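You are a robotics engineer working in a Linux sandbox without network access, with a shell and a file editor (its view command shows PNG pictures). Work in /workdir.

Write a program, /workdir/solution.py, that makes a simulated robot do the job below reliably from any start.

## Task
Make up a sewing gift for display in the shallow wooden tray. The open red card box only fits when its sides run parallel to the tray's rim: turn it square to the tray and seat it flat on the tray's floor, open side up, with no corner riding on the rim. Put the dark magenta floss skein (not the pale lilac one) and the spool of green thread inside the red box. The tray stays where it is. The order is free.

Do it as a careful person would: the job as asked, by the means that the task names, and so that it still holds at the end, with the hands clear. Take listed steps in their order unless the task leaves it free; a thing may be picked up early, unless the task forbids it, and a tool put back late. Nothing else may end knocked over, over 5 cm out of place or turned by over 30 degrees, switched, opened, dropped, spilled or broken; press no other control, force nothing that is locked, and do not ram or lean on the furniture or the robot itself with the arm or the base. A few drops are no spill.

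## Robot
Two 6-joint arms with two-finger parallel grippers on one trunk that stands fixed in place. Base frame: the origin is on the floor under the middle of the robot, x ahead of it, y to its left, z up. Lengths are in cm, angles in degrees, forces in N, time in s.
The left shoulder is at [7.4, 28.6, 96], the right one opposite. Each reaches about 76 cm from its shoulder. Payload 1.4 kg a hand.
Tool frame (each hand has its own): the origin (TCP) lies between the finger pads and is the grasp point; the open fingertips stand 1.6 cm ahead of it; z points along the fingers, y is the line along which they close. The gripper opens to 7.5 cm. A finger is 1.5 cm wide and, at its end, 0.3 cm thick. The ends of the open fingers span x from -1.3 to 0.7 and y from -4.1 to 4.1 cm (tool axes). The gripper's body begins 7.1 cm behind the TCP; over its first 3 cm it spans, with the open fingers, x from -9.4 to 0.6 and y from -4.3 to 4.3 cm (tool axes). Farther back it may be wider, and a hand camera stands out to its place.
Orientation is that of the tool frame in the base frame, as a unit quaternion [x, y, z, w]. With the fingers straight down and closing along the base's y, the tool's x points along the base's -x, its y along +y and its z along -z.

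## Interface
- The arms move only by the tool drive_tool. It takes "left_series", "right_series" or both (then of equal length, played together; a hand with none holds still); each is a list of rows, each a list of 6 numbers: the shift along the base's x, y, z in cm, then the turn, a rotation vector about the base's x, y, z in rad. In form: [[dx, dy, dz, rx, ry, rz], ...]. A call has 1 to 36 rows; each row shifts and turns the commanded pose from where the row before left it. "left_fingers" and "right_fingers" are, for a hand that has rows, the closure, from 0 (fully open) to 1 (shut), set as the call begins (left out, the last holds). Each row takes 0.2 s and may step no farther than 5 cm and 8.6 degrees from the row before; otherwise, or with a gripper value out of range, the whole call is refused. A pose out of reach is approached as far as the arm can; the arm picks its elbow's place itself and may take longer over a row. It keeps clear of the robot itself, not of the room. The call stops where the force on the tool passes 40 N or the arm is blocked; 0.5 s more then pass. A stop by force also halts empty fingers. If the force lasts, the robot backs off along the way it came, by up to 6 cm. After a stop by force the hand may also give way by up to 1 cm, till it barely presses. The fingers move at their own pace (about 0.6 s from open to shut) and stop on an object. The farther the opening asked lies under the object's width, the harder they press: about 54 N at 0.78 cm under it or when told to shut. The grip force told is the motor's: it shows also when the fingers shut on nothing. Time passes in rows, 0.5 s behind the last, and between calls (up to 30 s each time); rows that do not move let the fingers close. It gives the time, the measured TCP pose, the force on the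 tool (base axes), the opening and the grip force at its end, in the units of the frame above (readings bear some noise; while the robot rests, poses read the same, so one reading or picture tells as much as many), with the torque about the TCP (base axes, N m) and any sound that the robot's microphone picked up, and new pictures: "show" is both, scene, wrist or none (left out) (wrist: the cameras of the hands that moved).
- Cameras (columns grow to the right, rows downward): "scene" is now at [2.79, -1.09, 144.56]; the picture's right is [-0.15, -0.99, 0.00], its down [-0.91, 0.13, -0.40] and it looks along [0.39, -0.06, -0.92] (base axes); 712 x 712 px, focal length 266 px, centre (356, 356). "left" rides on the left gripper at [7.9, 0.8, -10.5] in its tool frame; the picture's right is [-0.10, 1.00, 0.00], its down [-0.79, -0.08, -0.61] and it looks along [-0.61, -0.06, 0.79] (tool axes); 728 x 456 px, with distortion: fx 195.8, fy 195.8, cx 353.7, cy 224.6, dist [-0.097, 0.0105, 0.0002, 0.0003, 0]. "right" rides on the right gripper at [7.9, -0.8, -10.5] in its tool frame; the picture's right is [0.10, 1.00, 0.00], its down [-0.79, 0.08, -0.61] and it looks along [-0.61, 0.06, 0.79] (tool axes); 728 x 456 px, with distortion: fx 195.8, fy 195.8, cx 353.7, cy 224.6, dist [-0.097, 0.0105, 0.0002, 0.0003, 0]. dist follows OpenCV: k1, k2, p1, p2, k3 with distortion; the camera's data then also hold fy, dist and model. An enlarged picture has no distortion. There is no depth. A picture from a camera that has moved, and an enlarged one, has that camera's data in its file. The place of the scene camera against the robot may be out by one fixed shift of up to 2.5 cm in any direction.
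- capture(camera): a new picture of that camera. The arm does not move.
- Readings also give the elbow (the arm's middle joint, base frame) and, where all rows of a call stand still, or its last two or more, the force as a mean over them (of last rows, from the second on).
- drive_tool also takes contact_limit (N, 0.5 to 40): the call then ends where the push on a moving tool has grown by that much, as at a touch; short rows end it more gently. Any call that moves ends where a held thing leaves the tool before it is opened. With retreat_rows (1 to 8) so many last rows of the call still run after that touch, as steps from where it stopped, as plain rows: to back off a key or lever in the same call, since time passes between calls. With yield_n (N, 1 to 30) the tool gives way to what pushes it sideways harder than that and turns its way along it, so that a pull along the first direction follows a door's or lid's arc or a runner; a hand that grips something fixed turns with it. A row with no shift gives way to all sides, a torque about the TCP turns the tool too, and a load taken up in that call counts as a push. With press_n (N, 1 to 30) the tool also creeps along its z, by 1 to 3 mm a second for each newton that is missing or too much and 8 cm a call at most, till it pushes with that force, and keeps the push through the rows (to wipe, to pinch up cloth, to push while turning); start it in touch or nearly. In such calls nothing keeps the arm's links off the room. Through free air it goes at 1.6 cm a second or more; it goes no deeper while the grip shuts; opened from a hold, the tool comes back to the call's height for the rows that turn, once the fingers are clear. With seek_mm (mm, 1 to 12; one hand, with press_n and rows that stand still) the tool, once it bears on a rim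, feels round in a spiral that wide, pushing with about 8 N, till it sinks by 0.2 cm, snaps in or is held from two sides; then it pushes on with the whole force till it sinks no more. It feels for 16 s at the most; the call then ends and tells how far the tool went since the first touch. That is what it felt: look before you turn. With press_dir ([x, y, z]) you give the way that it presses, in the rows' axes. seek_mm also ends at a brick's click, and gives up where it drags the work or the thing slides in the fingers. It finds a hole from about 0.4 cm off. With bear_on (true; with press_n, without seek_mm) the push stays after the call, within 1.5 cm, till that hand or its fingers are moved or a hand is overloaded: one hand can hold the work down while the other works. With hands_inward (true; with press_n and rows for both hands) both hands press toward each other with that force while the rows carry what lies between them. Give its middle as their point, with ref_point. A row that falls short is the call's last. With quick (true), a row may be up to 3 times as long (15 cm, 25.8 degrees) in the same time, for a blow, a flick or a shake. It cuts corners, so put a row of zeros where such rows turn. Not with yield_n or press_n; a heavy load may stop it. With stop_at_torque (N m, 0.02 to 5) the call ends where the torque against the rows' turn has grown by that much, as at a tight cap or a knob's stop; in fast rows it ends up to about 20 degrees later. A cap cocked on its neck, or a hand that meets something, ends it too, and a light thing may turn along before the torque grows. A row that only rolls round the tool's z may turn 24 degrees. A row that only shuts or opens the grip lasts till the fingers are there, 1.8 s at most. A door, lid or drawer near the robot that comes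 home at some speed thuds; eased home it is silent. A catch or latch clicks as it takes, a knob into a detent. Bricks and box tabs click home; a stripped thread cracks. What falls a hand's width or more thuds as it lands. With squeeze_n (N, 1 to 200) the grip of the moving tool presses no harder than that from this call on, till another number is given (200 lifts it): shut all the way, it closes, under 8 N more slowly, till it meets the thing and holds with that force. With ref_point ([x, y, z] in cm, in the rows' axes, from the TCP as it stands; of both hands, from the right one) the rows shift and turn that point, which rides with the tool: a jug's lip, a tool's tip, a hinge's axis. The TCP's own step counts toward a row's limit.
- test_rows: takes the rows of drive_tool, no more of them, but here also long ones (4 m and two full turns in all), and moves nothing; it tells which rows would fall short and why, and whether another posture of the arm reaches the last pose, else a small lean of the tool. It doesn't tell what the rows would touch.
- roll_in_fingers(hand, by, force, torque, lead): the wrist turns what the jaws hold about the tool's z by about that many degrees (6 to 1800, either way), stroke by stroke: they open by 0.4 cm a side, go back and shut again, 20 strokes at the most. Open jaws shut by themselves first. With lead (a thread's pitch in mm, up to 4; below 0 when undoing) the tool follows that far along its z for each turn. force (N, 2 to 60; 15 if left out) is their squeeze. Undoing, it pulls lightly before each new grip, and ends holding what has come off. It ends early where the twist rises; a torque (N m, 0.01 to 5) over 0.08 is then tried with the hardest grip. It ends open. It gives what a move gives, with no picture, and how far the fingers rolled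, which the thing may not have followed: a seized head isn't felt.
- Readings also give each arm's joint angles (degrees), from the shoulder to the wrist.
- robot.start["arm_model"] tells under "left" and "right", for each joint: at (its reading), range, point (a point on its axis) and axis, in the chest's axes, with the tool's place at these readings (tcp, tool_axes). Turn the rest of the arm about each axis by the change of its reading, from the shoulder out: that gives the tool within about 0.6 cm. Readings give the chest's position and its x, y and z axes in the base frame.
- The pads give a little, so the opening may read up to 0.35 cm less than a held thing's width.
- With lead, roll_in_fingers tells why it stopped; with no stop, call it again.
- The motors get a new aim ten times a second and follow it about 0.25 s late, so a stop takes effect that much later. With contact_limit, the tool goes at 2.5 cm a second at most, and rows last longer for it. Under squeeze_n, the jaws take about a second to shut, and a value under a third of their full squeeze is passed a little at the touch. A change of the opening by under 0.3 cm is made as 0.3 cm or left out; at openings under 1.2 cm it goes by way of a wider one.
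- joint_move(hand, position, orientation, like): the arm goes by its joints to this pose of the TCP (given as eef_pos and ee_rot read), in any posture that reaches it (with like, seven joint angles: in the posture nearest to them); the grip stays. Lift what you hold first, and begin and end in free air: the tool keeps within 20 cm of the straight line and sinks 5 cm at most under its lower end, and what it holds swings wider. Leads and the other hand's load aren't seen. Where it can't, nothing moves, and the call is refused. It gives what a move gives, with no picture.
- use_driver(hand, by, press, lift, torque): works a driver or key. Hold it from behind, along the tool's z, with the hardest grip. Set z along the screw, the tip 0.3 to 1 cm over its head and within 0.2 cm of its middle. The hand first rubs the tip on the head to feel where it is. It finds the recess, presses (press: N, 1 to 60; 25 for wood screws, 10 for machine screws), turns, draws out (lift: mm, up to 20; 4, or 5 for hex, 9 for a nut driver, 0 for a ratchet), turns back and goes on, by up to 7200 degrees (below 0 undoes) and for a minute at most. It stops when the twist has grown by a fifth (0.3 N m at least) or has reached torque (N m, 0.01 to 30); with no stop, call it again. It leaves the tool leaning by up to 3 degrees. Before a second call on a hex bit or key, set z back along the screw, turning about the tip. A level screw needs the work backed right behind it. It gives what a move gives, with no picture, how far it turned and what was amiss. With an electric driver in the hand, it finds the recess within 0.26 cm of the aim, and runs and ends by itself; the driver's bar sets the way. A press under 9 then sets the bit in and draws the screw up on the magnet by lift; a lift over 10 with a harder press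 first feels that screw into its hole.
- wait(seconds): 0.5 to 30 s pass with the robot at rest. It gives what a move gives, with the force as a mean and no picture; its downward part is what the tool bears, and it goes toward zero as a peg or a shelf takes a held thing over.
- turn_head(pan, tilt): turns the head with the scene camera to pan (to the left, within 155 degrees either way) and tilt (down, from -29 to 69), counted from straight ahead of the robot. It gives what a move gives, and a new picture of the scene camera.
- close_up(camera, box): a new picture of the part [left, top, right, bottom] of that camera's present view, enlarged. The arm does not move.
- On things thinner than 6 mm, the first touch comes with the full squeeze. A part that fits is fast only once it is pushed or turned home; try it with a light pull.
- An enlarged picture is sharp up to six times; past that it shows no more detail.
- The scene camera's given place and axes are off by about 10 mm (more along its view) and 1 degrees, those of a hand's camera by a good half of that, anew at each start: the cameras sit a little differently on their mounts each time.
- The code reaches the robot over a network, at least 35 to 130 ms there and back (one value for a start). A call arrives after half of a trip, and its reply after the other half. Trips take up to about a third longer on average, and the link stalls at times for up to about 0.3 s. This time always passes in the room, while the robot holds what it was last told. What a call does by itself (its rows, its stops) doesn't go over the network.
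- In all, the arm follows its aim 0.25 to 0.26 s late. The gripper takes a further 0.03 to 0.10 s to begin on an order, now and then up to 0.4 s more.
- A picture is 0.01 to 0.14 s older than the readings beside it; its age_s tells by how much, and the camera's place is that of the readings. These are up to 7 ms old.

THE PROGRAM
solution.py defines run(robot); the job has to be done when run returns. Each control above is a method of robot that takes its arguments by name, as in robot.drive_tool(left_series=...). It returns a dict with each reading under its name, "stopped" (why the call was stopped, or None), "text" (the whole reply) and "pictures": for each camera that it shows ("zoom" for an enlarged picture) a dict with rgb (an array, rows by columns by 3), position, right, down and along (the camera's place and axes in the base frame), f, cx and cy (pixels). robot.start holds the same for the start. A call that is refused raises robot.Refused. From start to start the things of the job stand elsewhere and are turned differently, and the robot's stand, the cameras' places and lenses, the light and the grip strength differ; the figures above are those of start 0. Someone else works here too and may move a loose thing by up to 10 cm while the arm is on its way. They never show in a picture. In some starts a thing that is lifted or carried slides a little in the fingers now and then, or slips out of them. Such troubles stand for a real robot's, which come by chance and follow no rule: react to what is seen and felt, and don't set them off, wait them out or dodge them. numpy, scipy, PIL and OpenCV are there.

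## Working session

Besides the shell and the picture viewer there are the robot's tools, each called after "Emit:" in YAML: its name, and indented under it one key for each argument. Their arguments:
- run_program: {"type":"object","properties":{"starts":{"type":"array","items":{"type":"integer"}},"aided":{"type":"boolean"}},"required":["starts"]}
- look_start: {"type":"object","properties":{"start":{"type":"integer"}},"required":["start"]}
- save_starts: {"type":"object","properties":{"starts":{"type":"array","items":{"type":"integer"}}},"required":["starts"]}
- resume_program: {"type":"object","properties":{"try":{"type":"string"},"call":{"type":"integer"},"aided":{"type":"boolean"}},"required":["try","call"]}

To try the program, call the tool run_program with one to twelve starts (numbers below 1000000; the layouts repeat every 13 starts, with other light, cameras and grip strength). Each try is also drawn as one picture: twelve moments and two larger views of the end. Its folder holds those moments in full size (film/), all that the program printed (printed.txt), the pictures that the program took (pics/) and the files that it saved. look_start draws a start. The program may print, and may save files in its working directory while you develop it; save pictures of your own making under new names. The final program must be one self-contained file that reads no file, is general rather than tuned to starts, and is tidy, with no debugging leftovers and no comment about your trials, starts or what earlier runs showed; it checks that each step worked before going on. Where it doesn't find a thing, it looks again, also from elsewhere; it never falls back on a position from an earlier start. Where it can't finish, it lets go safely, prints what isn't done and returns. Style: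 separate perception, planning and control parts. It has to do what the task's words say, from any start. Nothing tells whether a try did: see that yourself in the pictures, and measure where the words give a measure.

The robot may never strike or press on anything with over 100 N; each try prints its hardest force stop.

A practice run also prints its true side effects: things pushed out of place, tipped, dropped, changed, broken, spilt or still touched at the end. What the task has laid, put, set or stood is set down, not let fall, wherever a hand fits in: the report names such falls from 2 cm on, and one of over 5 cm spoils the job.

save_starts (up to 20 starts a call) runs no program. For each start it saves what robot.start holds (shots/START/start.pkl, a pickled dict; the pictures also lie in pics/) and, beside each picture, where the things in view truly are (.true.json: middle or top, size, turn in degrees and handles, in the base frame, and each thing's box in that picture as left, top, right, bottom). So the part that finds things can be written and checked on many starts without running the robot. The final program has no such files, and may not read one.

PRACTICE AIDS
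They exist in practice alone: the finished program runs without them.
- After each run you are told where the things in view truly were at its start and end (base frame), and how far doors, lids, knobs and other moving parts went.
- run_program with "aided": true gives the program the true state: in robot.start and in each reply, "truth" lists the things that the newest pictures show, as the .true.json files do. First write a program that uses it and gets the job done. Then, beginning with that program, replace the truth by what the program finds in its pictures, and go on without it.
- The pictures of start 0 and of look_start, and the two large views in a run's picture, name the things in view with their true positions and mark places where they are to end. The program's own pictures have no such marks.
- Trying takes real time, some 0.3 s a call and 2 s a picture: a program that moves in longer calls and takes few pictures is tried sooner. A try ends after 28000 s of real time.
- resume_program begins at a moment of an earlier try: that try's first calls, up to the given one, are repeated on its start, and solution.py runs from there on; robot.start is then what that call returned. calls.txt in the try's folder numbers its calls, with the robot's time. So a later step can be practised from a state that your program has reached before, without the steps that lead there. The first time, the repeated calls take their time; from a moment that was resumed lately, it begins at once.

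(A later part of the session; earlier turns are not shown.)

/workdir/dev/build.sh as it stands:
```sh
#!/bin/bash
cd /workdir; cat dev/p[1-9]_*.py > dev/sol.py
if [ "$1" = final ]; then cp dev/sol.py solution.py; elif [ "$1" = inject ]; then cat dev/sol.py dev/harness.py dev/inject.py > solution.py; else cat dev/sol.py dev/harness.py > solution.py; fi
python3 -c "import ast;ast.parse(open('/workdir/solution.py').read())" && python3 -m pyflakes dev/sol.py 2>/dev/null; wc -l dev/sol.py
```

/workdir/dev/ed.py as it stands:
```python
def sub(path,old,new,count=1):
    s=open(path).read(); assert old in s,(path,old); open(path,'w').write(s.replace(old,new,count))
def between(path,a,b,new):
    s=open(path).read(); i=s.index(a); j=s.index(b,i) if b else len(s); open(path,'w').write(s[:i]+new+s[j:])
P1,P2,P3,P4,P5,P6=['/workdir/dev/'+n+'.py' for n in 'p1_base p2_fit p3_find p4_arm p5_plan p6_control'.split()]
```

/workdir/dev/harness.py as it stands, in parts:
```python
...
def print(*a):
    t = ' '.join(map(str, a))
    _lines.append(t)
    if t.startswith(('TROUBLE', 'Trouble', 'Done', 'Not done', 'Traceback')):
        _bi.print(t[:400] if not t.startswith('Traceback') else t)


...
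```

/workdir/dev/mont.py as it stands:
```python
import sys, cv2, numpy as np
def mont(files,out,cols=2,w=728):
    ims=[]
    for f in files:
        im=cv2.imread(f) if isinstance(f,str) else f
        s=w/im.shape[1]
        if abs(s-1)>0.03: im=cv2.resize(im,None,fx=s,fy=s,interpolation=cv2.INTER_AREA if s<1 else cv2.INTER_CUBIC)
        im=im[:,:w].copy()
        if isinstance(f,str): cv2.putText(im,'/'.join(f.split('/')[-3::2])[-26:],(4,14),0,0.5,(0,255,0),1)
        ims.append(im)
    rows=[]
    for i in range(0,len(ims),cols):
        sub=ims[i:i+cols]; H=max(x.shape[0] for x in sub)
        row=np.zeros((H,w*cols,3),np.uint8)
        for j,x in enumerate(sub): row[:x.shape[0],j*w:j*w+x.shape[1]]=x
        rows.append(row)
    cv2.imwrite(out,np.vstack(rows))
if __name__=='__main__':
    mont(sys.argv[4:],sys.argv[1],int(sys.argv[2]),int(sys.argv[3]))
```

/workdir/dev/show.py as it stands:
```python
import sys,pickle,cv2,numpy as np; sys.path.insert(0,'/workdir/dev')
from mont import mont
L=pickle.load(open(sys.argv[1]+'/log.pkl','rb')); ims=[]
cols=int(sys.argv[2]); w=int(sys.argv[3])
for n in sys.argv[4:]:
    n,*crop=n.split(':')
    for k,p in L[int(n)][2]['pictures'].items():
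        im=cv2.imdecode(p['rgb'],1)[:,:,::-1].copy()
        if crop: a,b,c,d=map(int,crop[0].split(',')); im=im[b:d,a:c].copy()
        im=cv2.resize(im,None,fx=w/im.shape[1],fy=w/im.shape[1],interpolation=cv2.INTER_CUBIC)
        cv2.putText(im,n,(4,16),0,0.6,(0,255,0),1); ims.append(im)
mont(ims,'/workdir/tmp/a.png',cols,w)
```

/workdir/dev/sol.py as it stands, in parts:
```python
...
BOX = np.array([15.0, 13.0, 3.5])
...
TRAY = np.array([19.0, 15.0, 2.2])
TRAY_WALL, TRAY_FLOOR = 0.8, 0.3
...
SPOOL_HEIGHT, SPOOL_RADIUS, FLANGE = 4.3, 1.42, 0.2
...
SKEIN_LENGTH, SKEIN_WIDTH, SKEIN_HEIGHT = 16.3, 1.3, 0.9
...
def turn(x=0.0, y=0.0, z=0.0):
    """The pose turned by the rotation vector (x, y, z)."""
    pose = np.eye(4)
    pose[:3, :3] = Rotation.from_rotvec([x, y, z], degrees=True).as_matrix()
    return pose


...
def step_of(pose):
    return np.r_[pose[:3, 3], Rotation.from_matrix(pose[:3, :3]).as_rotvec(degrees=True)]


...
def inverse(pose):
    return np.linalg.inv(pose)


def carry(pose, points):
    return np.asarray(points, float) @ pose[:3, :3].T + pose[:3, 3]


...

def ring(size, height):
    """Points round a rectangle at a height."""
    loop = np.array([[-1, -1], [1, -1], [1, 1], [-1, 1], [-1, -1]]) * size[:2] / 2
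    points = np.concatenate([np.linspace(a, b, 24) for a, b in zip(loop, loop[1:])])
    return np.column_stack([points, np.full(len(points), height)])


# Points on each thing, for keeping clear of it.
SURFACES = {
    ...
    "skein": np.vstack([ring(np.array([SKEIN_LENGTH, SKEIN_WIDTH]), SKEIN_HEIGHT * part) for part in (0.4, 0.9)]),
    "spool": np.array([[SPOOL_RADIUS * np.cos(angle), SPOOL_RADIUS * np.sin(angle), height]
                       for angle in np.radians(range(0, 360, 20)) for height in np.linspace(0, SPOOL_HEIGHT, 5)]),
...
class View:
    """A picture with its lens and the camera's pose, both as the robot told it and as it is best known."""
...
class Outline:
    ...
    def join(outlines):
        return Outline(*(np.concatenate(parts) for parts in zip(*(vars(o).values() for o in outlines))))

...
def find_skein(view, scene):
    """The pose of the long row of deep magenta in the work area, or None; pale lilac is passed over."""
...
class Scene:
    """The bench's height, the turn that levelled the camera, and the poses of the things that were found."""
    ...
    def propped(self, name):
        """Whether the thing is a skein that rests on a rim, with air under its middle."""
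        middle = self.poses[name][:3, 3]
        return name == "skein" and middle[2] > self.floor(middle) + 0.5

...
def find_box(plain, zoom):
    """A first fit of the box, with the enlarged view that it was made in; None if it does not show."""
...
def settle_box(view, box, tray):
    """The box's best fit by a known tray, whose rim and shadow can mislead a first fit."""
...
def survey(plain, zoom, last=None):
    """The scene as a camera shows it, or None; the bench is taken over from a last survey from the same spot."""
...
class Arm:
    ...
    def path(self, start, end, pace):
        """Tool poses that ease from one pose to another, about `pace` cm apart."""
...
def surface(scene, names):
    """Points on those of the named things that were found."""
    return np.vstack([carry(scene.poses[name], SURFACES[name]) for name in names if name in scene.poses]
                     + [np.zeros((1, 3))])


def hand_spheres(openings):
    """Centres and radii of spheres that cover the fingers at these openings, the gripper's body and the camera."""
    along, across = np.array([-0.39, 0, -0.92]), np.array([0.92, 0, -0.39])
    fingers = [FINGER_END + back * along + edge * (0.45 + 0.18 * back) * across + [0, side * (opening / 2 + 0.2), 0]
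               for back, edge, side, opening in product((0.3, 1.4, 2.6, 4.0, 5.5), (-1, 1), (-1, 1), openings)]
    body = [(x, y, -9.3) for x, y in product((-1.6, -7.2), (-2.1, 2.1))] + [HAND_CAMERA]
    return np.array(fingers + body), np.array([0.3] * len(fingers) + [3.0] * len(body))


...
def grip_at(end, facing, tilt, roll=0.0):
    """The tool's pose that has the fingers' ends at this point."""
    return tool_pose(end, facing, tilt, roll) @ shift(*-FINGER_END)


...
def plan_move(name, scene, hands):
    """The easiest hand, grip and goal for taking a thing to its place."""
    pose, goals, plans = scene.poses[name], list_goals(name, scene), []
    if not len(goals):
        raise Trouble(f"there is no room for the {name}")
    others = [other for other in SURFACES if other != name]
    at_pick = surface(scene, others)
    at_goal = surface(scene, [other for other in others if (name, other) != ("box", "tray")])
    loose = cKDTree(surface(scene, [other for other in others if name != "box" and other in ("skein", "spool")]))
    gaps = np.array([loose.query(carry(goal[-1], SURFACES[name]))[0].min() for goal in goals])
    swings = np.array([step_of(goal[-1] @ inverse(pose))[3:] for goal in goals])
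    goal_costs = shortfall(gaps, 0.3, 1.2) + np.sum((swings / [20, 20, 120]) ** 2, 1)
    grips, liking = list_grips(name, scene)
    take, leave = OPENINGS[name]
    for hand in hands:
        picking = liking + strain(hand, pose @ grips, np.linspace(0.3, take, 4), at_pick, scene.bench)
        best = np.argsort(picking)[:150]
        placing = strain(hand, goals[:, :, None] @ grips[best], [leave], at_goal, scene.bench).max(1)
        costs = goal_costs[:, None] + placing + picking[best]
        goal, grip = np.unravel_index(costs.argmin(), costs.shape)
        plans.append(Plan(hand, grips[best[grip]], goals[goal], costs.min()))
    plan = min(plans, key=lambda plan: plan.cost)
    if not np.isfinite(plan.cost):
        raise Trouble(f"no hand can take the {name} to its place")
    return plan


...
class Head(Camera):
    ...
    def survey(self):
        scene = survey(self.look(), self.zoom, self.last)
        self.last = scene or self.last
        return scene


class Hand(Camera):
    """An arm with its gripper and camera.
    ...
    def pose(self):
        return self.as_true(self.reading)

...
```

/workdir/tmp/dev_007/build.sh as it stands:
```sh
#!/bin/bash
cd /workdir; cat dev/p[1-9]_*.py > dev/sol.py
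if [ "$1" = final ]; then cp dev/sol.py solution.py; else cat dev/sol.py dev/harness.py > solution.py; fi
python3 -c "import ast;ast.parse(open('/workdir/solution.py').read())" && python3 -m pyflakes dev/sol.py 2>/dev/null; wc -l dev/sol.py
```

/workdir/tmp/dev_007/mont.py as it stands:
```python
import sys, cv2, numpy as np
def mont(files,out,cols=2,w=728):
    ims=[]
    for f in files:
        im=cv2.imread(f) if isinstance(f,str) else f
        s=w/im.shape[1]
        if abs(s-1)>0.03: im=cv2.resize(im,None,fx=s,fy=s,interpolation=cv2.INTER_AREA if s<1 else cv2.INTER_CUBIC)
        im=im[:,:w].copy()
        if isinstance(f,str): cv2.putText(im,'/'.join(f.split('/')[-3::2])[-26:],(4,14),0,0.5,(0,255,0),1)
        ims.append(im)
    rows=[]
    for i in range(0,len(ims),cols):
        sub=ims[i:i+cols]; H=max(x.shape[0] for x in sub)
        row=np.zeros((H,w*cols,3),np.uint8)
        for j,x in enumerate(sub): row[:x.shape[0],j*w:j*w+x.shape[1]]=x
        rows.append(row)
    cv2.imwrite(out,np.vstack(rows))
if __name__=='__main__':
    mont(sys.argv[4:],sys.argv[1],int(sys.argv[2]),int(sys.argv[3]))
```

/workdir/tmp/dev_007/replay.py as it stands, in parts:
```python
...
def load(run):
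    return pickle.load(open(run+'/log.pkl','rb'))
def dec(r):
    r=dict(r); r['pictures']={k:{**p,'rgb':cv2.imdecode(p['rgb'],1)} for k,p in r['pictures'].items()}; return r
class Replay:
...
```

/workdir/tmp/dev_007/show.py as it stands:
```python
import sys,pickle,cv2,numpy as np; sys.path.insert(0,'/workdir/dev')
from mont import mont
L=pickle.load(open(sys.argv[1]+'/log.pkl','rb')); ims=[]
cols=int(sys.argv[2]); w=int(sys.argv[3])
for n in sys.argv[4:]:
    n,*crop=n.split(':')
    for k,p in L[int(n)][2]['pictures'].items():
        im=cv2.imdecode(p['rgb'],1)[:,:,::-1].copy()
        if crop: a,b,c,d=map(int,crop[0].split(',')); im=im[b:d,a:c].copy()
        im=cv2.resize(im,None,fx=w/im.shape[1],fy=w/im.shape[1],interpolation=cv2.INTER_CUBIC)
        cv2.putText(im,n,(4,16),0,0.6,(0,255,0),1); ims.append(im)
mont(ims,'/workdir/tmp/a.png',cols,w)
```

View /workdir/tmp/a87.png

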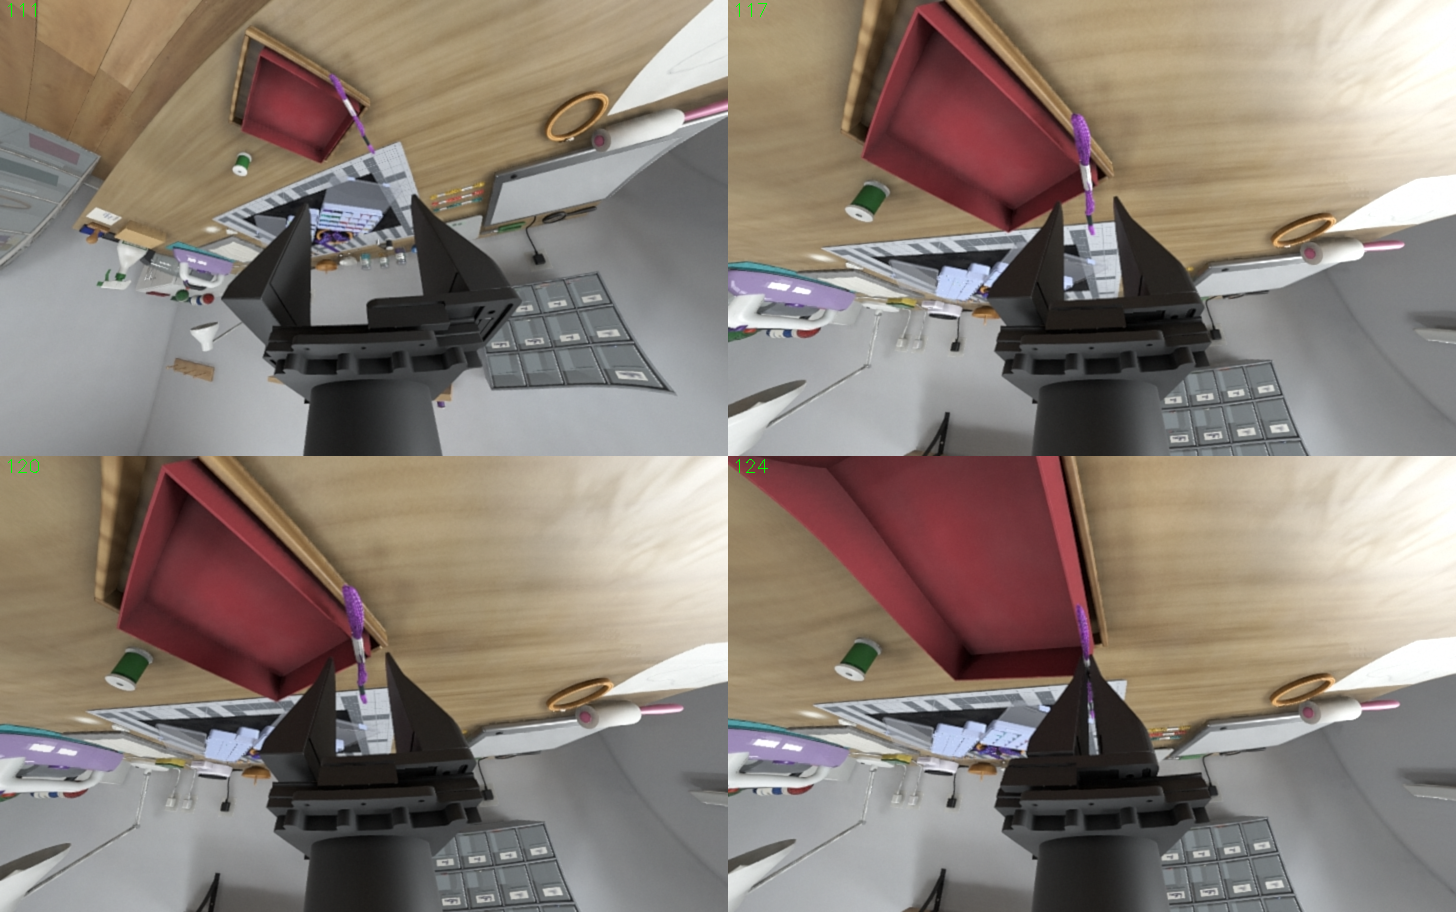

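View /workdir/tmp/a95.png

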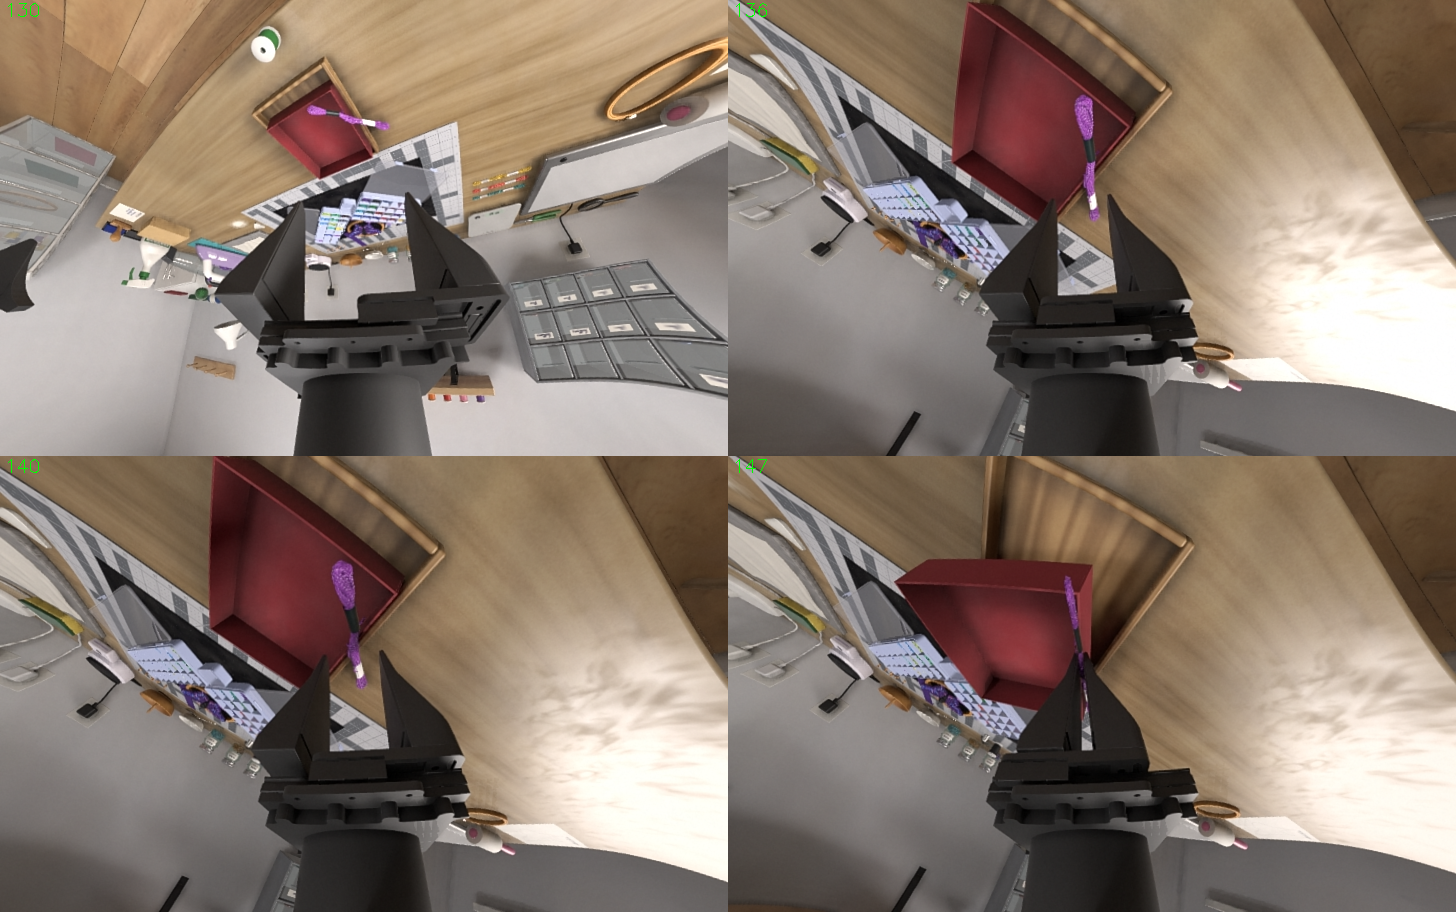

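View /workdir/tmp/a96.png

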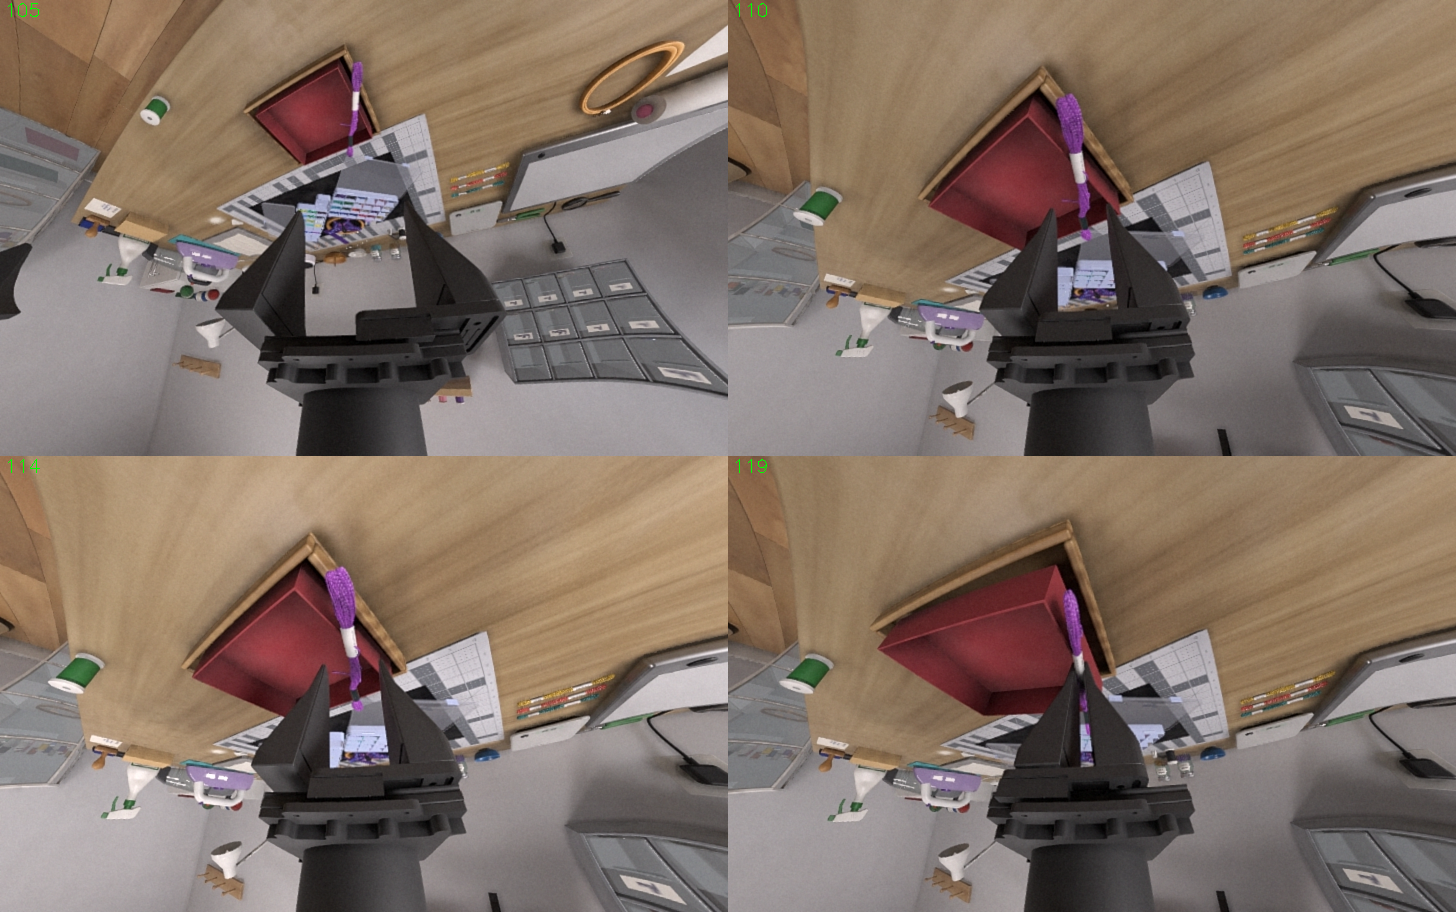

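```bash
cd /workdir && cat dev/replay.py dev/t31.py dev/t30.py dev/ed.py; cat dev/t32.py
```

```text
"""Offline replay: python3 dev/replay.py runs/X last_call [cols width fit_index...]"""
import os; os.environ['OMP_NUM_THREADS']='1'
import sys,pickle,cv2,numpy as np,importlib,inspect
sys.path.insert(0,'/workdir/dev')
from mont import mont
from viz import draw
np.set_printoptions(precision=2,suppress=True,linewidth=200)
class Stop(BaseException): pass
def load(run):
    return pickle.load(open(run+'/log.pkl','rb'))
def dec(r):
    r=dict(r); r['pictures']={k:{**p,'rgb':cv2.imdecode(p['rgb'],1)} for k,p in r['pictures'].items()}; return r
class Replay:
    class Refused(Exception): pass
    def __init__(s,L,last): s.L,s.n,s.last=L,0,last; s.start=dec(L[0][2])
    def __getattr__(s,name):
        def call(**a):
            s.n+=1
            if s.n>s.last or s.n>=len(s.L): raise Stop('end')
            if s.L[s.n][0]!=name: raise Stop('diverged at %d: %s vs %s'%(s.n,name,s.L[s.n][0]))
            return dec(s.L[s.n][2])
        return call
def replay(run,last,S=None,quiet=False):
    S=S or importlib.import_module('sol'); R=Replay(load(run),last); fits=[]
    orig=S.fit_outline
    def fo(view,of,guess,doubt,search=None):
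        f=orig(view,of,guess,doubt,search)
        st=[x.function for x in inspect.stack()[1:4]]
        import copy
        v=copy.copy(view); v.pose=view.pose.copy()
        fits.append((R.n,v,of,guess,f,st))
        if not quiet: print('  fit',len(fits)-1,'#%d'%R.n,'<'.join(st),f.matched,round(f.share,2),S.step_of(S.inverse(guess)@f.pose))
        return f
    S.fit_outline=fo
    try: S.run(R)
    except Stop as e: print(e)
    S.fit_outline=orig
    return S,R,fits
def show(S,fits,idx,cols,w,crop=40):
    ims=[]
    for i in idx:
        n,v,of,g,f,st=fits[i]
        ims.append(draw(S,v,[(of,g,(255,200,0)),(of,f.pose,(0,255,0))],3,crop))
    mont(ims,'/workdir/tmp/a.png',cols,w)
if __name__=='__main__':
    S,R,fits=replay(sys.argv[1],int(sys.argv[2]))
    if len(sys.argv)>3: show(S,fits,[int(i) for i in sys.argv[5:]],int(sys.argv[3]),int(sys.argv[4]))
import sys,pickle,glob,numpy as np
sys.path.insert(0,'/workdir/dev')
from replay import *
import sol as S
def go(run):
    L=load(run); 
    def zoomer(n):
        k=[n]
        def zoom(plain,point,reach):
            k[0]+=1; v=S.View(dec(L[k[0]][2])['pictures']['zoom']); v.pose=plain.pose@S.inverse(plain.told)@v.told; return v
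        return zoom
    def surv(n,last):
        return S.survey(S.View(dec(L[n][2])['pictures']['scene']),zoomer(n),last)
    caps=[n for n,l in enumerate(L) if l[0]=='capture' and l[1]['camera']=='scene']
    first=None
    for n in caps:
        t=[t for t in L[n][2]['truth'] if t['name']=='magenta floss skein']
        if not t or t[0]['centre'][2]<77.5: continue
        t=t[0]; first=first or surv(caps[0],None)
        s=surv(n,first); b=[t for t in L[n][2]['truth'] if t['name']=='red gift box'][0]
        off=np.array(b['centre'])-S.carry(s.poses['box'],[0,0,1.75])
        def tell(p): return '%s slope %.0f head %.0f'%(S.carry(p,[0,0,.45])+off,np.degrees(np.arcsin(p[2,0])),S.heading(p)) if p is not None else None
        a=tell(s.poses['skein'])
        m=next(m for m in range(n+1,len(L)) if L[m][0]=='capture')
        v=S.View(dec(L[m][2])['pictures'][L[m][1]['camera']]); seen,z=S.find_box(v,zoomer(m)); box=s.poses['box']
        seen=seen@S.turn(z=180*(seen[:3,0]@box[:3,0]<0)); f=S.settle_box(z,seen,seen@S.inverse(box)@s.poses['tray'])
        v.pose=box@S.inverse(f.pose)@v.pose
        print(run[5:],n,a,'->',tell(S.find_skein(v,s)),'true',t['centre'],t['tilt'],v.pixels(s.sightings[-1][1]).round().tolist()); break
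for r in sorted(glob.glob('runs/01[3457]_*')):
    if 'skein' in open(r+'/printed.txt').readline(): go(r)
import os; os.environ['OMP_NUM_THREADS']='1'
import sys,pickle,numpy as np
sys.path.insert(0,'/workdir/dev')
from replay import *
import sol as S
L=load('runs/015_start81'); R=Replay(L,0)
hands=[S.Hand(R,s) for s in ('left','right')]
tray=S.shift(58.5,-1,76)@S.turn(z=90)
for y in (28,40):
  for x in (62,66,68,70,72,74,76):
    out=[]
    for h in range(0,180,22):
        sc=S.Scene(76,np.eye(4),{'tray':tray,'box':S.raised(tray,.3),'skein':S.shift(x,y,76)@S.turn(z=h)})
        try:
            p=S.plan_move('skein',sc,hands); g=p.grip
            out.append('x%+d r%+3.0f c%4.1f'%(round(S.carry(g,S.FINGER_END)[0]),np.degrees(np.arcsin(g[2,1])),p.cost))
        except S.Trouble: out.append('      -       ')
    print(x,y,' | '.join(out))
def sub(path,old,new,count=1):
    s=open(path).read(); assert old in s,(path,old); open(path,'w').write(s.replace(old,new,count))
def between(path,a,b,new):
    s=open(path).read(); i=s.index(a); j=s.index(b,i) if b else len(s); open(path,'w').write(s[:i]+new+s[j:])
P1,P2,P3,P4,P5,P6=['/workdir/dev/'+n+'.py' for n in 'p1_base p2_fit p3_find p4_arm p5_plan p6_control'.split()]
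import sys,pickle,numpy as np
sys.path.insert(0,'/workdir/dev')
from replay import *
import sol as S
from t27 import truth
L=load('runs/017_start93'); ims=[]
box,tray=truth(L,131,'red gift box'),truth(L,131,'floss tray')
corr=np.eye(4)
for n in (131,134):
    v=S.View(dec(L[n][2])['pictures']['left']); v.pose=corr@v.pose
    box=truth(L,n,'red gift box'); print(S.step_of(box))
    for search in (10,35):
        f=S.fit_box(v,box,[2,2,0.7 if n==134 else 2,1.5 if n==134 else 4,1.5 if n==134 else 4,5],search,tray); print(n,search,f.matched,f.share,S.step_of(S.inverse(box)@f.pose))
        ims.append(draw(S,v,[(S.visible_box(f.pose,tray),f.pose,(0,255,0))],4,20))
    corr=box@S.inverse(f.pose)@corr
mont(ims,'tmp/a.png',2,650)
```

```bash
cd /workdir && cp -r dev dev_backup_$(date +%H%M) 2>/dev/null; mv dev_backup_* tmp/ ; cat > dev/t33.py <<'E'
# propped-skein scenes from logs -> pickle
import sys,pickle,glob,numpy as np
sys.path.insert(0,'/workdir/dev')
from replay import *
import sol as S
out=[]
def go(run):
    L=load(run)
    def zoomer(n):
        k=[n]
        def zoom(plain,point,reach):
            k[0]+=1; v=S.View(dec(L[k[0]][2])['pictures']['zoom']); v.pose=plain.pose@S.inverse(plain.told)@v.told; return v
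        return zoom
    def surv(n,last):
        return S.survey(S.View(dec(L[n][2])['pictures']['scene']),zoomer(n),last)
    caps=[n for n,l in enumerate(L) if l[0]=='capture' and l[1]['camera']=='scene']
    first=None
    for n in caps:
        t=[t for t in L[n][2]['truth'] if t['name']=='magenta floss skein']
        if not t or t[0]['centre'][2]<77.5: continue
        t=t[0]; first=first or surv(caps[0],None)
        s=surv(n,first)
        if s is None or 'skein' not in s.poses: print(run,'none'); break
        m=next(m for m in range(n+1,len(L)) if L[m][0]=='capture')
        v=S.View(dec(L[m][2])['pictures'][L[m][1]['camera']]); seen,z=S.find_box(v,zoomer(m)); box=s.poses['box']
        seen=seen@S.turn(z=180*(seen[:3,0]@box[:3,0]<0)); f=S.settle_box(z,seen,seen@S.inverse(box)@s.poses['tray'])
        v.pose=box@S.inverse(f.pose)@v.pose
        p=S.find_skein(v,s)
        if p is not None: s.poses['skein']=p
        out.append((run,n,s.bench,s.poses,t)); print(run,n,S.step_of(s.poses['skein']),t['centre']); break
for r in sorted(glob.glob('runs/01[34578]_*')):
    if 'skein' in open(r+'/printed.txt').readline():
        try: go(r)
        except Exception as e: print(r,repr(e))
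pickle.dump(out,open('tmp/propped.pkl','wb'))
E
python3 dev/t33.py
```

```text
runs/013_start66 100 [43.47 17.45 81.6  -0.5   2.78 20.3 ] [44.7, 19.5, 80.3]
runs/013_start72 95 [ 53.56  13.21  77.7   -9.45   4.58 127.97] [52.1, 13.4, 77.9]
runs/014_start66 97 [ 44.94  14.29  80.59   3.66 -16.37  25.02] [46.1, 15.7, 78.7]
runs/014_start75 99 [ 52.57  18.06  76.22  -5.74   0.98 160.61] [49.8, 16.1, 77.8]
runs/014_start76 96 [ 49.72  13.96  80.95  21.51  -9.82 129.48] [51.1, 10.3, 79.8]
runs/014_start77 100 [ 52.02  13.24  78.11  -8.95   7.24 101.81] [51.7, 13.1, 78.0]
runs/014_start81 122 [ 58.84  11.51  77.92 -24.89  10.93 130.65] [59.4, 10.1, 79.1]
runs/015_start82 99 [ 57.41   7.29  80.22  20.06  -5.39 148.73] [55.9, 7.4, 79.2]
runs/015_start84 102 [ 43.45  13.08  80.84   9.03  13.44 -67.41] [44.8, 11.8, 78.9]
runs/015_start86 96 [ 51.42   7.22  81.41 -10.67 -23.8  -47.49] [53.8, 7.7, 79.5]
runs/015_start87 123 [55.03 13.57 78.7  -0.04  1.4   3.1 ] [56.7, 13.4, 78.2]
runs/017_start86 97 [ 51.58   7.52  81.23  -9.67 -21.78 -47.2 ] [54.2, 8.4, 79.5]
runs/017_start87 103 [55.4  13.86 78.69 -0.05  1.41  4.32] [57.0, 13.7, 78.2]
runs/017_start89 119 [ 52.51  16.46  76.83 -11.77   4.45 138.17] [49.6, 17.4, 78.6]
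runs/017_start90 109 [ 54.76   7.94  80.19  22.6  -15.59 109.03] [53.5, 6.9, 80.3]
runs/017_start92 98 [ 46.83  14.23  78.59   3.92 -16.44  26.61] [46.1, 15.3, 78.6]
runs/017_start93 114 [ 52.43   8.93  80.12   6.46  15.88 -43.94] [52.9, 7.6, 79.1]
runs/018_start87 104 [54.63 12.13 80.5   0.07  8.22 -0.99] [56.5, 12.0, 79.8]
runs/018_start90 95 [ 53.26   6.43  79.39  21.68 -11.42 122.94] [51.8, 5.4, 79.7]
runs/018_start93 99 [ 52.16   9.05  80.34   4.97  14.59 -37.4 ] [52.6, 7.6, 79.1]
runs/018_start94 100 [ 60.38  12.01  77.84 -24.63   7.15 145.83] [59.1, 9.5, 79.0]
runs/018_start95 123 [  53.15   10.55   80.18  -28.16   -7.89 -146.38] [55.2, 10.5, 79.5]
runs/018_start96 98 [ 54.27  10.69  80.69   0.38   1.38 -30.7 ] [54.2, 10.8, 79.8]
runs/018_start97 115 [ 43.42  12.28  80.96   8.22  13.83 -61.09] [45.0, 12.1, 78.9]
runs/018_start98 98 [ 51.76   4.43  79.46  27.01 -10.79 134.24] [52.1, 6.0, 79.4]
```

```bash
cd /workdir && cat > dev/t34.py <<'E'
import os; os.environ['OMP_NUM_THREADS']='1'
import sys,pickle,numpy as np,time
sys.path.insert(0,'/workdir/dev')
from replay import *
import sol as S
from scipy.spatial import cKDTree
def dense(size,inset=0):
    pts=[]
    for z in np.arange(0,size[2]+.01,.1):
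        loop=np.array([[-1,-1],[1,-1],[1,1],[-1,1],[-1,-1]])*(size[:2]/2-inset)
        p=np.concatenate([np.linspace(a,b,150) for a,b in zip(loop,loop[1:])]); pts.append(np.column_stack([p,np.full(len(p),z)]))
    return np.vstack(pts)
along,across=np.array([-0.39,0,-0.92]),np.array([0.92,0,-0.39])
F=np.array([S.FINGER_END+b*along+e*(0.65+0.18*b)*across+[0,y,0] for b in np.arange(0,5,.2) for e in np.linspace(-1,1,11) for y in np.linspace(-2.2,2.2,30)])
for run,n,bench,poses,t in pickle.load(open('tmp/propped.pkl','rb')):
    R=Replay(load(run),0); hands=[S.Hand(R,s) for s in ('left','right')]
    sc=S.Scene(bench,np.eye(4),poses); t0=time.time()
    try: p=S.plan_move('skein',sc,hands)
    except S.Trouble as e: print(run,e); continue
    tool=poses['skein']@p.grip; pts=S.carry(tool,F)
    gb=cKDTree(S.carry(poses['box'],dense(S.BOX))).query(pts)[0].min(); gt=cKDTree(S.carry(poses['tray'],dense(S.TRAY,.4))).query(pts)[0].min()-.3
    e=S.carry(p.grip,S.FINGER_END)
    print(run[5:],p.hand.name[0],'prop',sc.propped('skein'),'cost %4.1f along %+.0f z %.1f roll %+3.0f gap box %.2f tray %.2f  %.1fs'%(p.cost,e[0],e[2],np.degrees(np.arcsin(p.grip[2,1])),gb,gt,time.time()-t0))
E
python3 dev/t34.py
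```

```text
013_start66 l prop True cost  7.7 along -1 z -1.0 roll  -0 gap box 0.01 tray 0.54  0.8s
013_start72 l prop True cost  1.5 along +0 z -1.0 roll  +0 gap box 4.58 tray 3.02  0.6s
014_start66 l prop True cost  1.1 along -1 z -1.0 roll  +0 gap box 1.17 tray 2.04  2.0s
014_start75 l prop True cost  1.3 along +0 z -1.0 roll -10 gap box 2.16 tray 0.63  0.6s
014_start76 l prop True cost  6.1 along -3 z -1.0 roll +20 gap box 1.30 tray 2.41  1.9s
014_start77 l prop True cost  1.3 along +0 z -1.0 roll  +0 gap box 6.38 tray 3.25  1.1s
014_start81 l prop True cost  8.5 along +4 z -1.0 roll +10 gap box 2.83 tray 1.50  0.7s
015_start82 l prop True cost 17.4 along +5 z -1.0 roll +10 gap box 0.02 tray 0.53  0.5s
015_start84 l prop True cost  0.6 along -0 z -1.0 roll  -0 gap box 1.97 tray 2.45  2.9s
015_start86 l prop True cost 10.5 along -5 z -1.0 roll  +0 gap box 2.09 tray 0.54  0.7s
015_start87 l prop True cost  8.0 along +4 z -1.0 roll -20 gap box 3.64 tray 2.11  1.1s
017_start86 l prop True cost  8.8 along -4 z -1.0 roll -10 gap box 1.96 tray 0.36  0.6s
017_start87 l prop True cost  6.9 along +0 z -1.0 roll  -0 gap box 0.43 tray -0.29  0.7s
017_start89 l prop True cost  0.9 along +0 z -1.0 roll  -0 gap box 3.39 tray 1.84  0.6s
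017_start90 l prop True cost  8.6 along +4 z -1.0 roll +10 gap box 2.60 tray 2.51  0.6s
017_start92 l prop True cost  0.9 along -1 z -1.0 roll  -0 gap box 1.46 tray 2.53  2.4s
017_start93 l prop True cost  2.1 along +0 z -1.0 roll +10 gap box 1.93 tray 2.91  1.8s
018_start87 l prop True cost  7.5 along -1 z -1.0 roll  +0 gap box 0.03 tray 0.59  0.7s
018_start90 r prop True cost  8.4 along -2 z -1.0 roll +30 gap box 1.24 tray 2.36  1.9s
018_start93 l prop True cost  1.6 along +0 z -1.0 roll  +0 gap box 1.51 tray 2.62  1.8s
018_start94 l prop True cost  9.9 along +4 z -1.0 roll -10 gap box 2.30 tray 0.71  0.6s
018_start95 l prop True cost 12.4 along +0 z -1.0 roll -20 gap box 0.03 tray 0.25  0.6s
018_start96 l prop True cost  6.1 along -1 z -1.0 roll  -0 gap box 0.02 tray 0.70  0.7s
018_start97 l prop True cost  0.6 along -0 z -1.0 roll  +0 gap box 1.35 tray 1.98  2.5s
018_start98 r prop True cost 11.5 along -3 z -1.0 roll +30 gap box 0.76 tray 1.89  1.8s
```

```bash
cd /workdir && PYTHONPATH=dev python3 - <<'E'
from ed import *
sub(P1,'''def ring(size, height):
    """Points round a rectangle at a height."""
    loop = np.array([[-1, -1], [1, -1], [1, 1], [-1, 1], [-1, -1]]) * size[:2] / 2
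    points = np.concatenate([np.linspace(a, b, 24) for a, b in zip(loop, loop[1:])])
    return np.column_stack([points, np.full(len(points), height)])
''','''def sides(size, heights):
    """Points round a rectangle at each of the heights."""
    loop = np.array([[-1, -1], [1, -1], [1, 1], [-1, 1], [-1, -1]]) * size[:2] / 2
    points = np.concatenate([np.linspace(a, b, 60) for a, b in zip(loop, loop[1:])])
    return np.array([[*point, height] for point, height in product(points, heights)])
''')
between(P1,'# Points on each thing','    "spool": np.array([[SPOOL_RADIUS','''# Points on each thing, for keeping clear of it; they lie so close that no finger passes between them.
SURFACES = {
    "tray": sides(TRAY - TRAY_WALL, np.linspace(0.4, TRAY[2], 7)),
    "box": sides(BOX, np.linspace(0.5, BOX[2], 11)),
    "skein": sides(np.array([SKEIN_LENGTH, SKEIN_WIDTH]), SKEIN_HEIGHT * np.array([0.4, 0.9])),
''')
sub(P5,'product((0.3, 1.4, 2.6, 4.0, 5.5), (-1, 1), (-1, 1), openings)]','product((0.3, 1.4, 2.6, 4.0, 5.5), (-1, 0, 1), (-1, 1), openings)]')
sub(P5,'np.linspace(0.3, take, 4)','np.linspace(0.3, take, 5)')
E
dev/build.sh; python3 dev/t34.py
```

```text
1641 dev/sol.py
013_start66 l prop True cost  8.0 along +5 z -1.0 roll -10 gap box 1.07 tray 0.64  1.8s
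013_start72 l prop True cost  1.5 along +0 z -1.0 roll  +0 gap box 4.58 tray 3.02  1.5s
014_start66 l prop True cost  1.2 along -1 z -1.0 roll  +0 gap box 1.17 tray 2.04  4.4s
014_start75 l prop True cost  2.4 along +0 z -1.0 roll  -0 gap box 1.95 tray 0.53  1.1s
014_start76 l prop True cost  6.1 along -3 z -1.0 roll +20 gap box 1.30 tray 2.41  2.5s
014_start77 l prop True cost  1.3 along +0 z -1.0 roll  +0 gap box 6.38 tray 3.25  1.9s
014_start81 l prop True cost  8.5 along +4 z -1.0 roll +10 gap box 2.83 tray 1.50  0.9s
015_start82 l prop True cost 18.6 along +0 z -1.0 roll +30 gap box 0.65 tray 0.90  1.6s
015_start84 l prop True cost  0.6 along -0 z -1.0 roll  -0 gap box 1.97 tray 2.45  4.3s
015_start86 l prop True cost 10.9 along -5 z -1.0 roll  +0 gap box 2.09 tray 0.54  1.4s
015_start87 l prop True cost  8.0 along +4 z -1.0 roll -20 gap box 3.64 tray 2.11  1.5s
017_start86 l prop True cost  8.9 along -5 z -1.0 roll  +0 gap box 2.50 tray 0.90  1.8s
017_start87 l prop True cost  8.0 along +4 z -1.0 roll -20 gap box 4.38 tray 2.65  2.1s
017_start89 l prop True cost  0.9 along +0 z -1.0 roll  -0 gap box 3.39 tray 1.84  0.9s
017_start90 l prop True cost  8.6 along +4 z -1.0 roll +10 gap box 2.60 tray 2.51  1.5s
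017_start92 l prop True cost  0.9 along -1 z -1.0 roll  -0 gap box 1.46 tray 2.53  3.7s
017_start93 l prop True cost  2.1 along +0 z -1.0 roll +10 gap box 1.93 tray 2.91  3.1s
018_start87 l prop True cost 13.5 along +4 z -1.0 roll -20 gap box 2.30 tray 1.18  1.7s
018_start90 r prop True cost  8.5 along -2 z -1.0 roll +30 gap box 1.24 tray 2.36  2.9s
018_start93 l prop True cost  1.6 along +0 z -1.0 roll  +0 gap box 1.51 tray 2.62  2.9s
018_start94 l prop True cost 10.1 along +4 z -1.0 roll -10 gap box 2.30 tray 0.71  0.7s
018_start95 l prop True cost 15.2 along +4 z -1.0 roll  -0 gap box 0.21 tray 1.78  1.2s
018_start96 l prop True cost 18.3 along +4 z -1.0 roll +10 gap box 0.22 tray 1.35  1.6s
018_start97 l prop True cost  0.6 along -0 z -1.0 roll  +0 gap box 1.35 tray 1.98  3.7s
018_start98 r prop True cost 11.5 along -3 z -1.0 roll +30 gap box 0.76 tray 1.89  2.4s
```

```bash
cd /workdir && cat > dev/t35.py <<'E'
import os; os.environ['OMP_NUM_THREADS']='1'
import sys,pickle,numpy as np,time
sys.path.insert(0,'/workdir/dev')
from replay import *
import sol as S
from scipy.spatial import cKDTree
from itertools import product
for run,n,bench,poses,t in pickle.load(open('tmp/propped.pkl','rb')):
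    if run[5:] not in ('013_start66','015_start82','018_start87','018_start95','018_start96','018_start98'): continue
    sc=S.Scene(bench,np.eye(4),poses); T=cKDTree(S.surface(sc,['box','tray']))
    c,r=S.hand_spheres(np.linspace(.3,3.8,5))
    for bite in (1.0,0.5):
        print(run[5:],bite,' '.join('%+d:%4.1f'%(a,max((T.query(S.carry(poses['skein']@S.grip_at((a,0,-bite),f,tl,ro),c))[0]-r).min() for f,tl,ro in product((0,180),(10,20,30),(-20,0,20)))) for a in range(-7,8)))
E
python3 dev/t35.py; python3 dev/show.py runs/018_start96 1 1200 105:250,20,450,200
```

```text
013_start66 1.0 -7:-0.1 -6:-0.1 -5:-0.2 -4:-0.1 -3: 0.2 -2:-0.1 -1:-0.1 +0:-0.2 +1:-0.1 +2:-0.1 +3:-0.1 +4: 0.5 +5: 1.2 +6: 1.6 +7: 1.9
013_start66 0.5 -7: 0.2 -6:-0.1 -5: 0.1 -4: 0.4 -3: 0.5 -2: 0.3 -1:-0.0 +0:-0.1 +1:-0.1 +2:-0.0 +3: 0.2 +4: 0.7 +5: 1.3 +6: 1.9 +7: 2.3
015_start82 1.0 -7: 0.9 -6: 1.7 -5: 2.5 -4: 2.4 -3: 2.0 -2: 1.5 -1: 1.1 +0: 0.6 +1: 0.1 +2:-0.1 +3:-0.2 +4:-0.2 +5:-0.1 +6:-0.2 +7:-0.1
015_start82 0.5 -7: 0.8 -6: 1.6 -5: 2.4 -4: 2.5 -3: 2.1 -2: 1.6 -1: 1.1 +0: 0.7 +1: 0.2 +2:-0.1 +3:-0.1 +4:-0.1 +5:-0.1 +6:-0.1 +7: 0.2
018_start87 1.0 -7: 0.8 -6: 0.5 -5: 0.2 -4:-0.1 -3:-0.1 -2:-0.1 -1:-0.2 +0:-0.2 +1:-0.1 +2: 0.7 +3: 1.2 +4: 1.7 +5: 2.3 +6: 3.0 +7: 3.8
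018_start87 0.5 -7: 1.3 -6: 0.9 -5: 0.6 -4: 0.3 -3: 0.0 -2:-0.1 -1:-0.1 +0:-0.1 +1: 0.2 +2: 0.8 +3: 1.6 +4: 2.1 +5: 2.6 +6: 3.2 +7: 4.0
018_start95 1.0 -7: 1.2 -6: 0.7 -5: 0.2 -4: 0.0 -3:-0.1 -2:-0.2 -1:-0.2 +0:-0.2 +1:-0.1 +2:-0.2 +3: 0.1 +4: 0.7 +5: 1.1 +6: 1.1 +7: 1.3
018_start95 0.5 -7: 1.3 -6: 0.8 -5: 0.5 -4: 0.4 -3: 0.0 -2:-0.2 -1:-0.2 +0:-0.1 +1:-0.1 +2: 0.1 +3: 0.6 +4: 1.1 +5: 1.5 +6: 1.6 +7: 1.8
018_start96 1.0 -7: 0.2 -6:-0.0 -5:-0.1 -4:-0.2 -3:-0.1 -2:-0.1 -1:-0.2 +0:-0.2 +1:-0.1 +2: 0.1 +3: 0.6 +4: 0.3 +5:-0.2 +6:-0.2 +7:-0.1
018_start96 0.5 -7: 0.6 -6: 0.4 -5: 0.2 -4: 0.0 -3:-0.1 -2:-0.1 -1:-0.0 +0: 0.1 +1: 0.3 +2: 0.5 +3: 0.8 +4: 0.6 +5: 0.1 +6:-0.2 +7:-0.1
018_start98 1.0 -7: 1.3 -6: 1.7 -5: 1.8 -4: 1.3 -3: 0.6 -2: 0.0 -1:-0.1 +0:-0.1 +1:-0.1 +2:-0.1 +3: 0.2 +4: 0.8 +5: 1.4 +6: 2.1 +7: 2.8
018_start98 0.5 -7: 1.2 -6: 1.7 -5: 1.9 -4: 1.4 -3: 0.8 -2: 0.1 -1:-0.2 +0:-0.2 +1:-0.1 +2: 0.0 +3: 0.6 +4: 1.2 +5: 1.8 +6: 2.4 +7: 3.1
```

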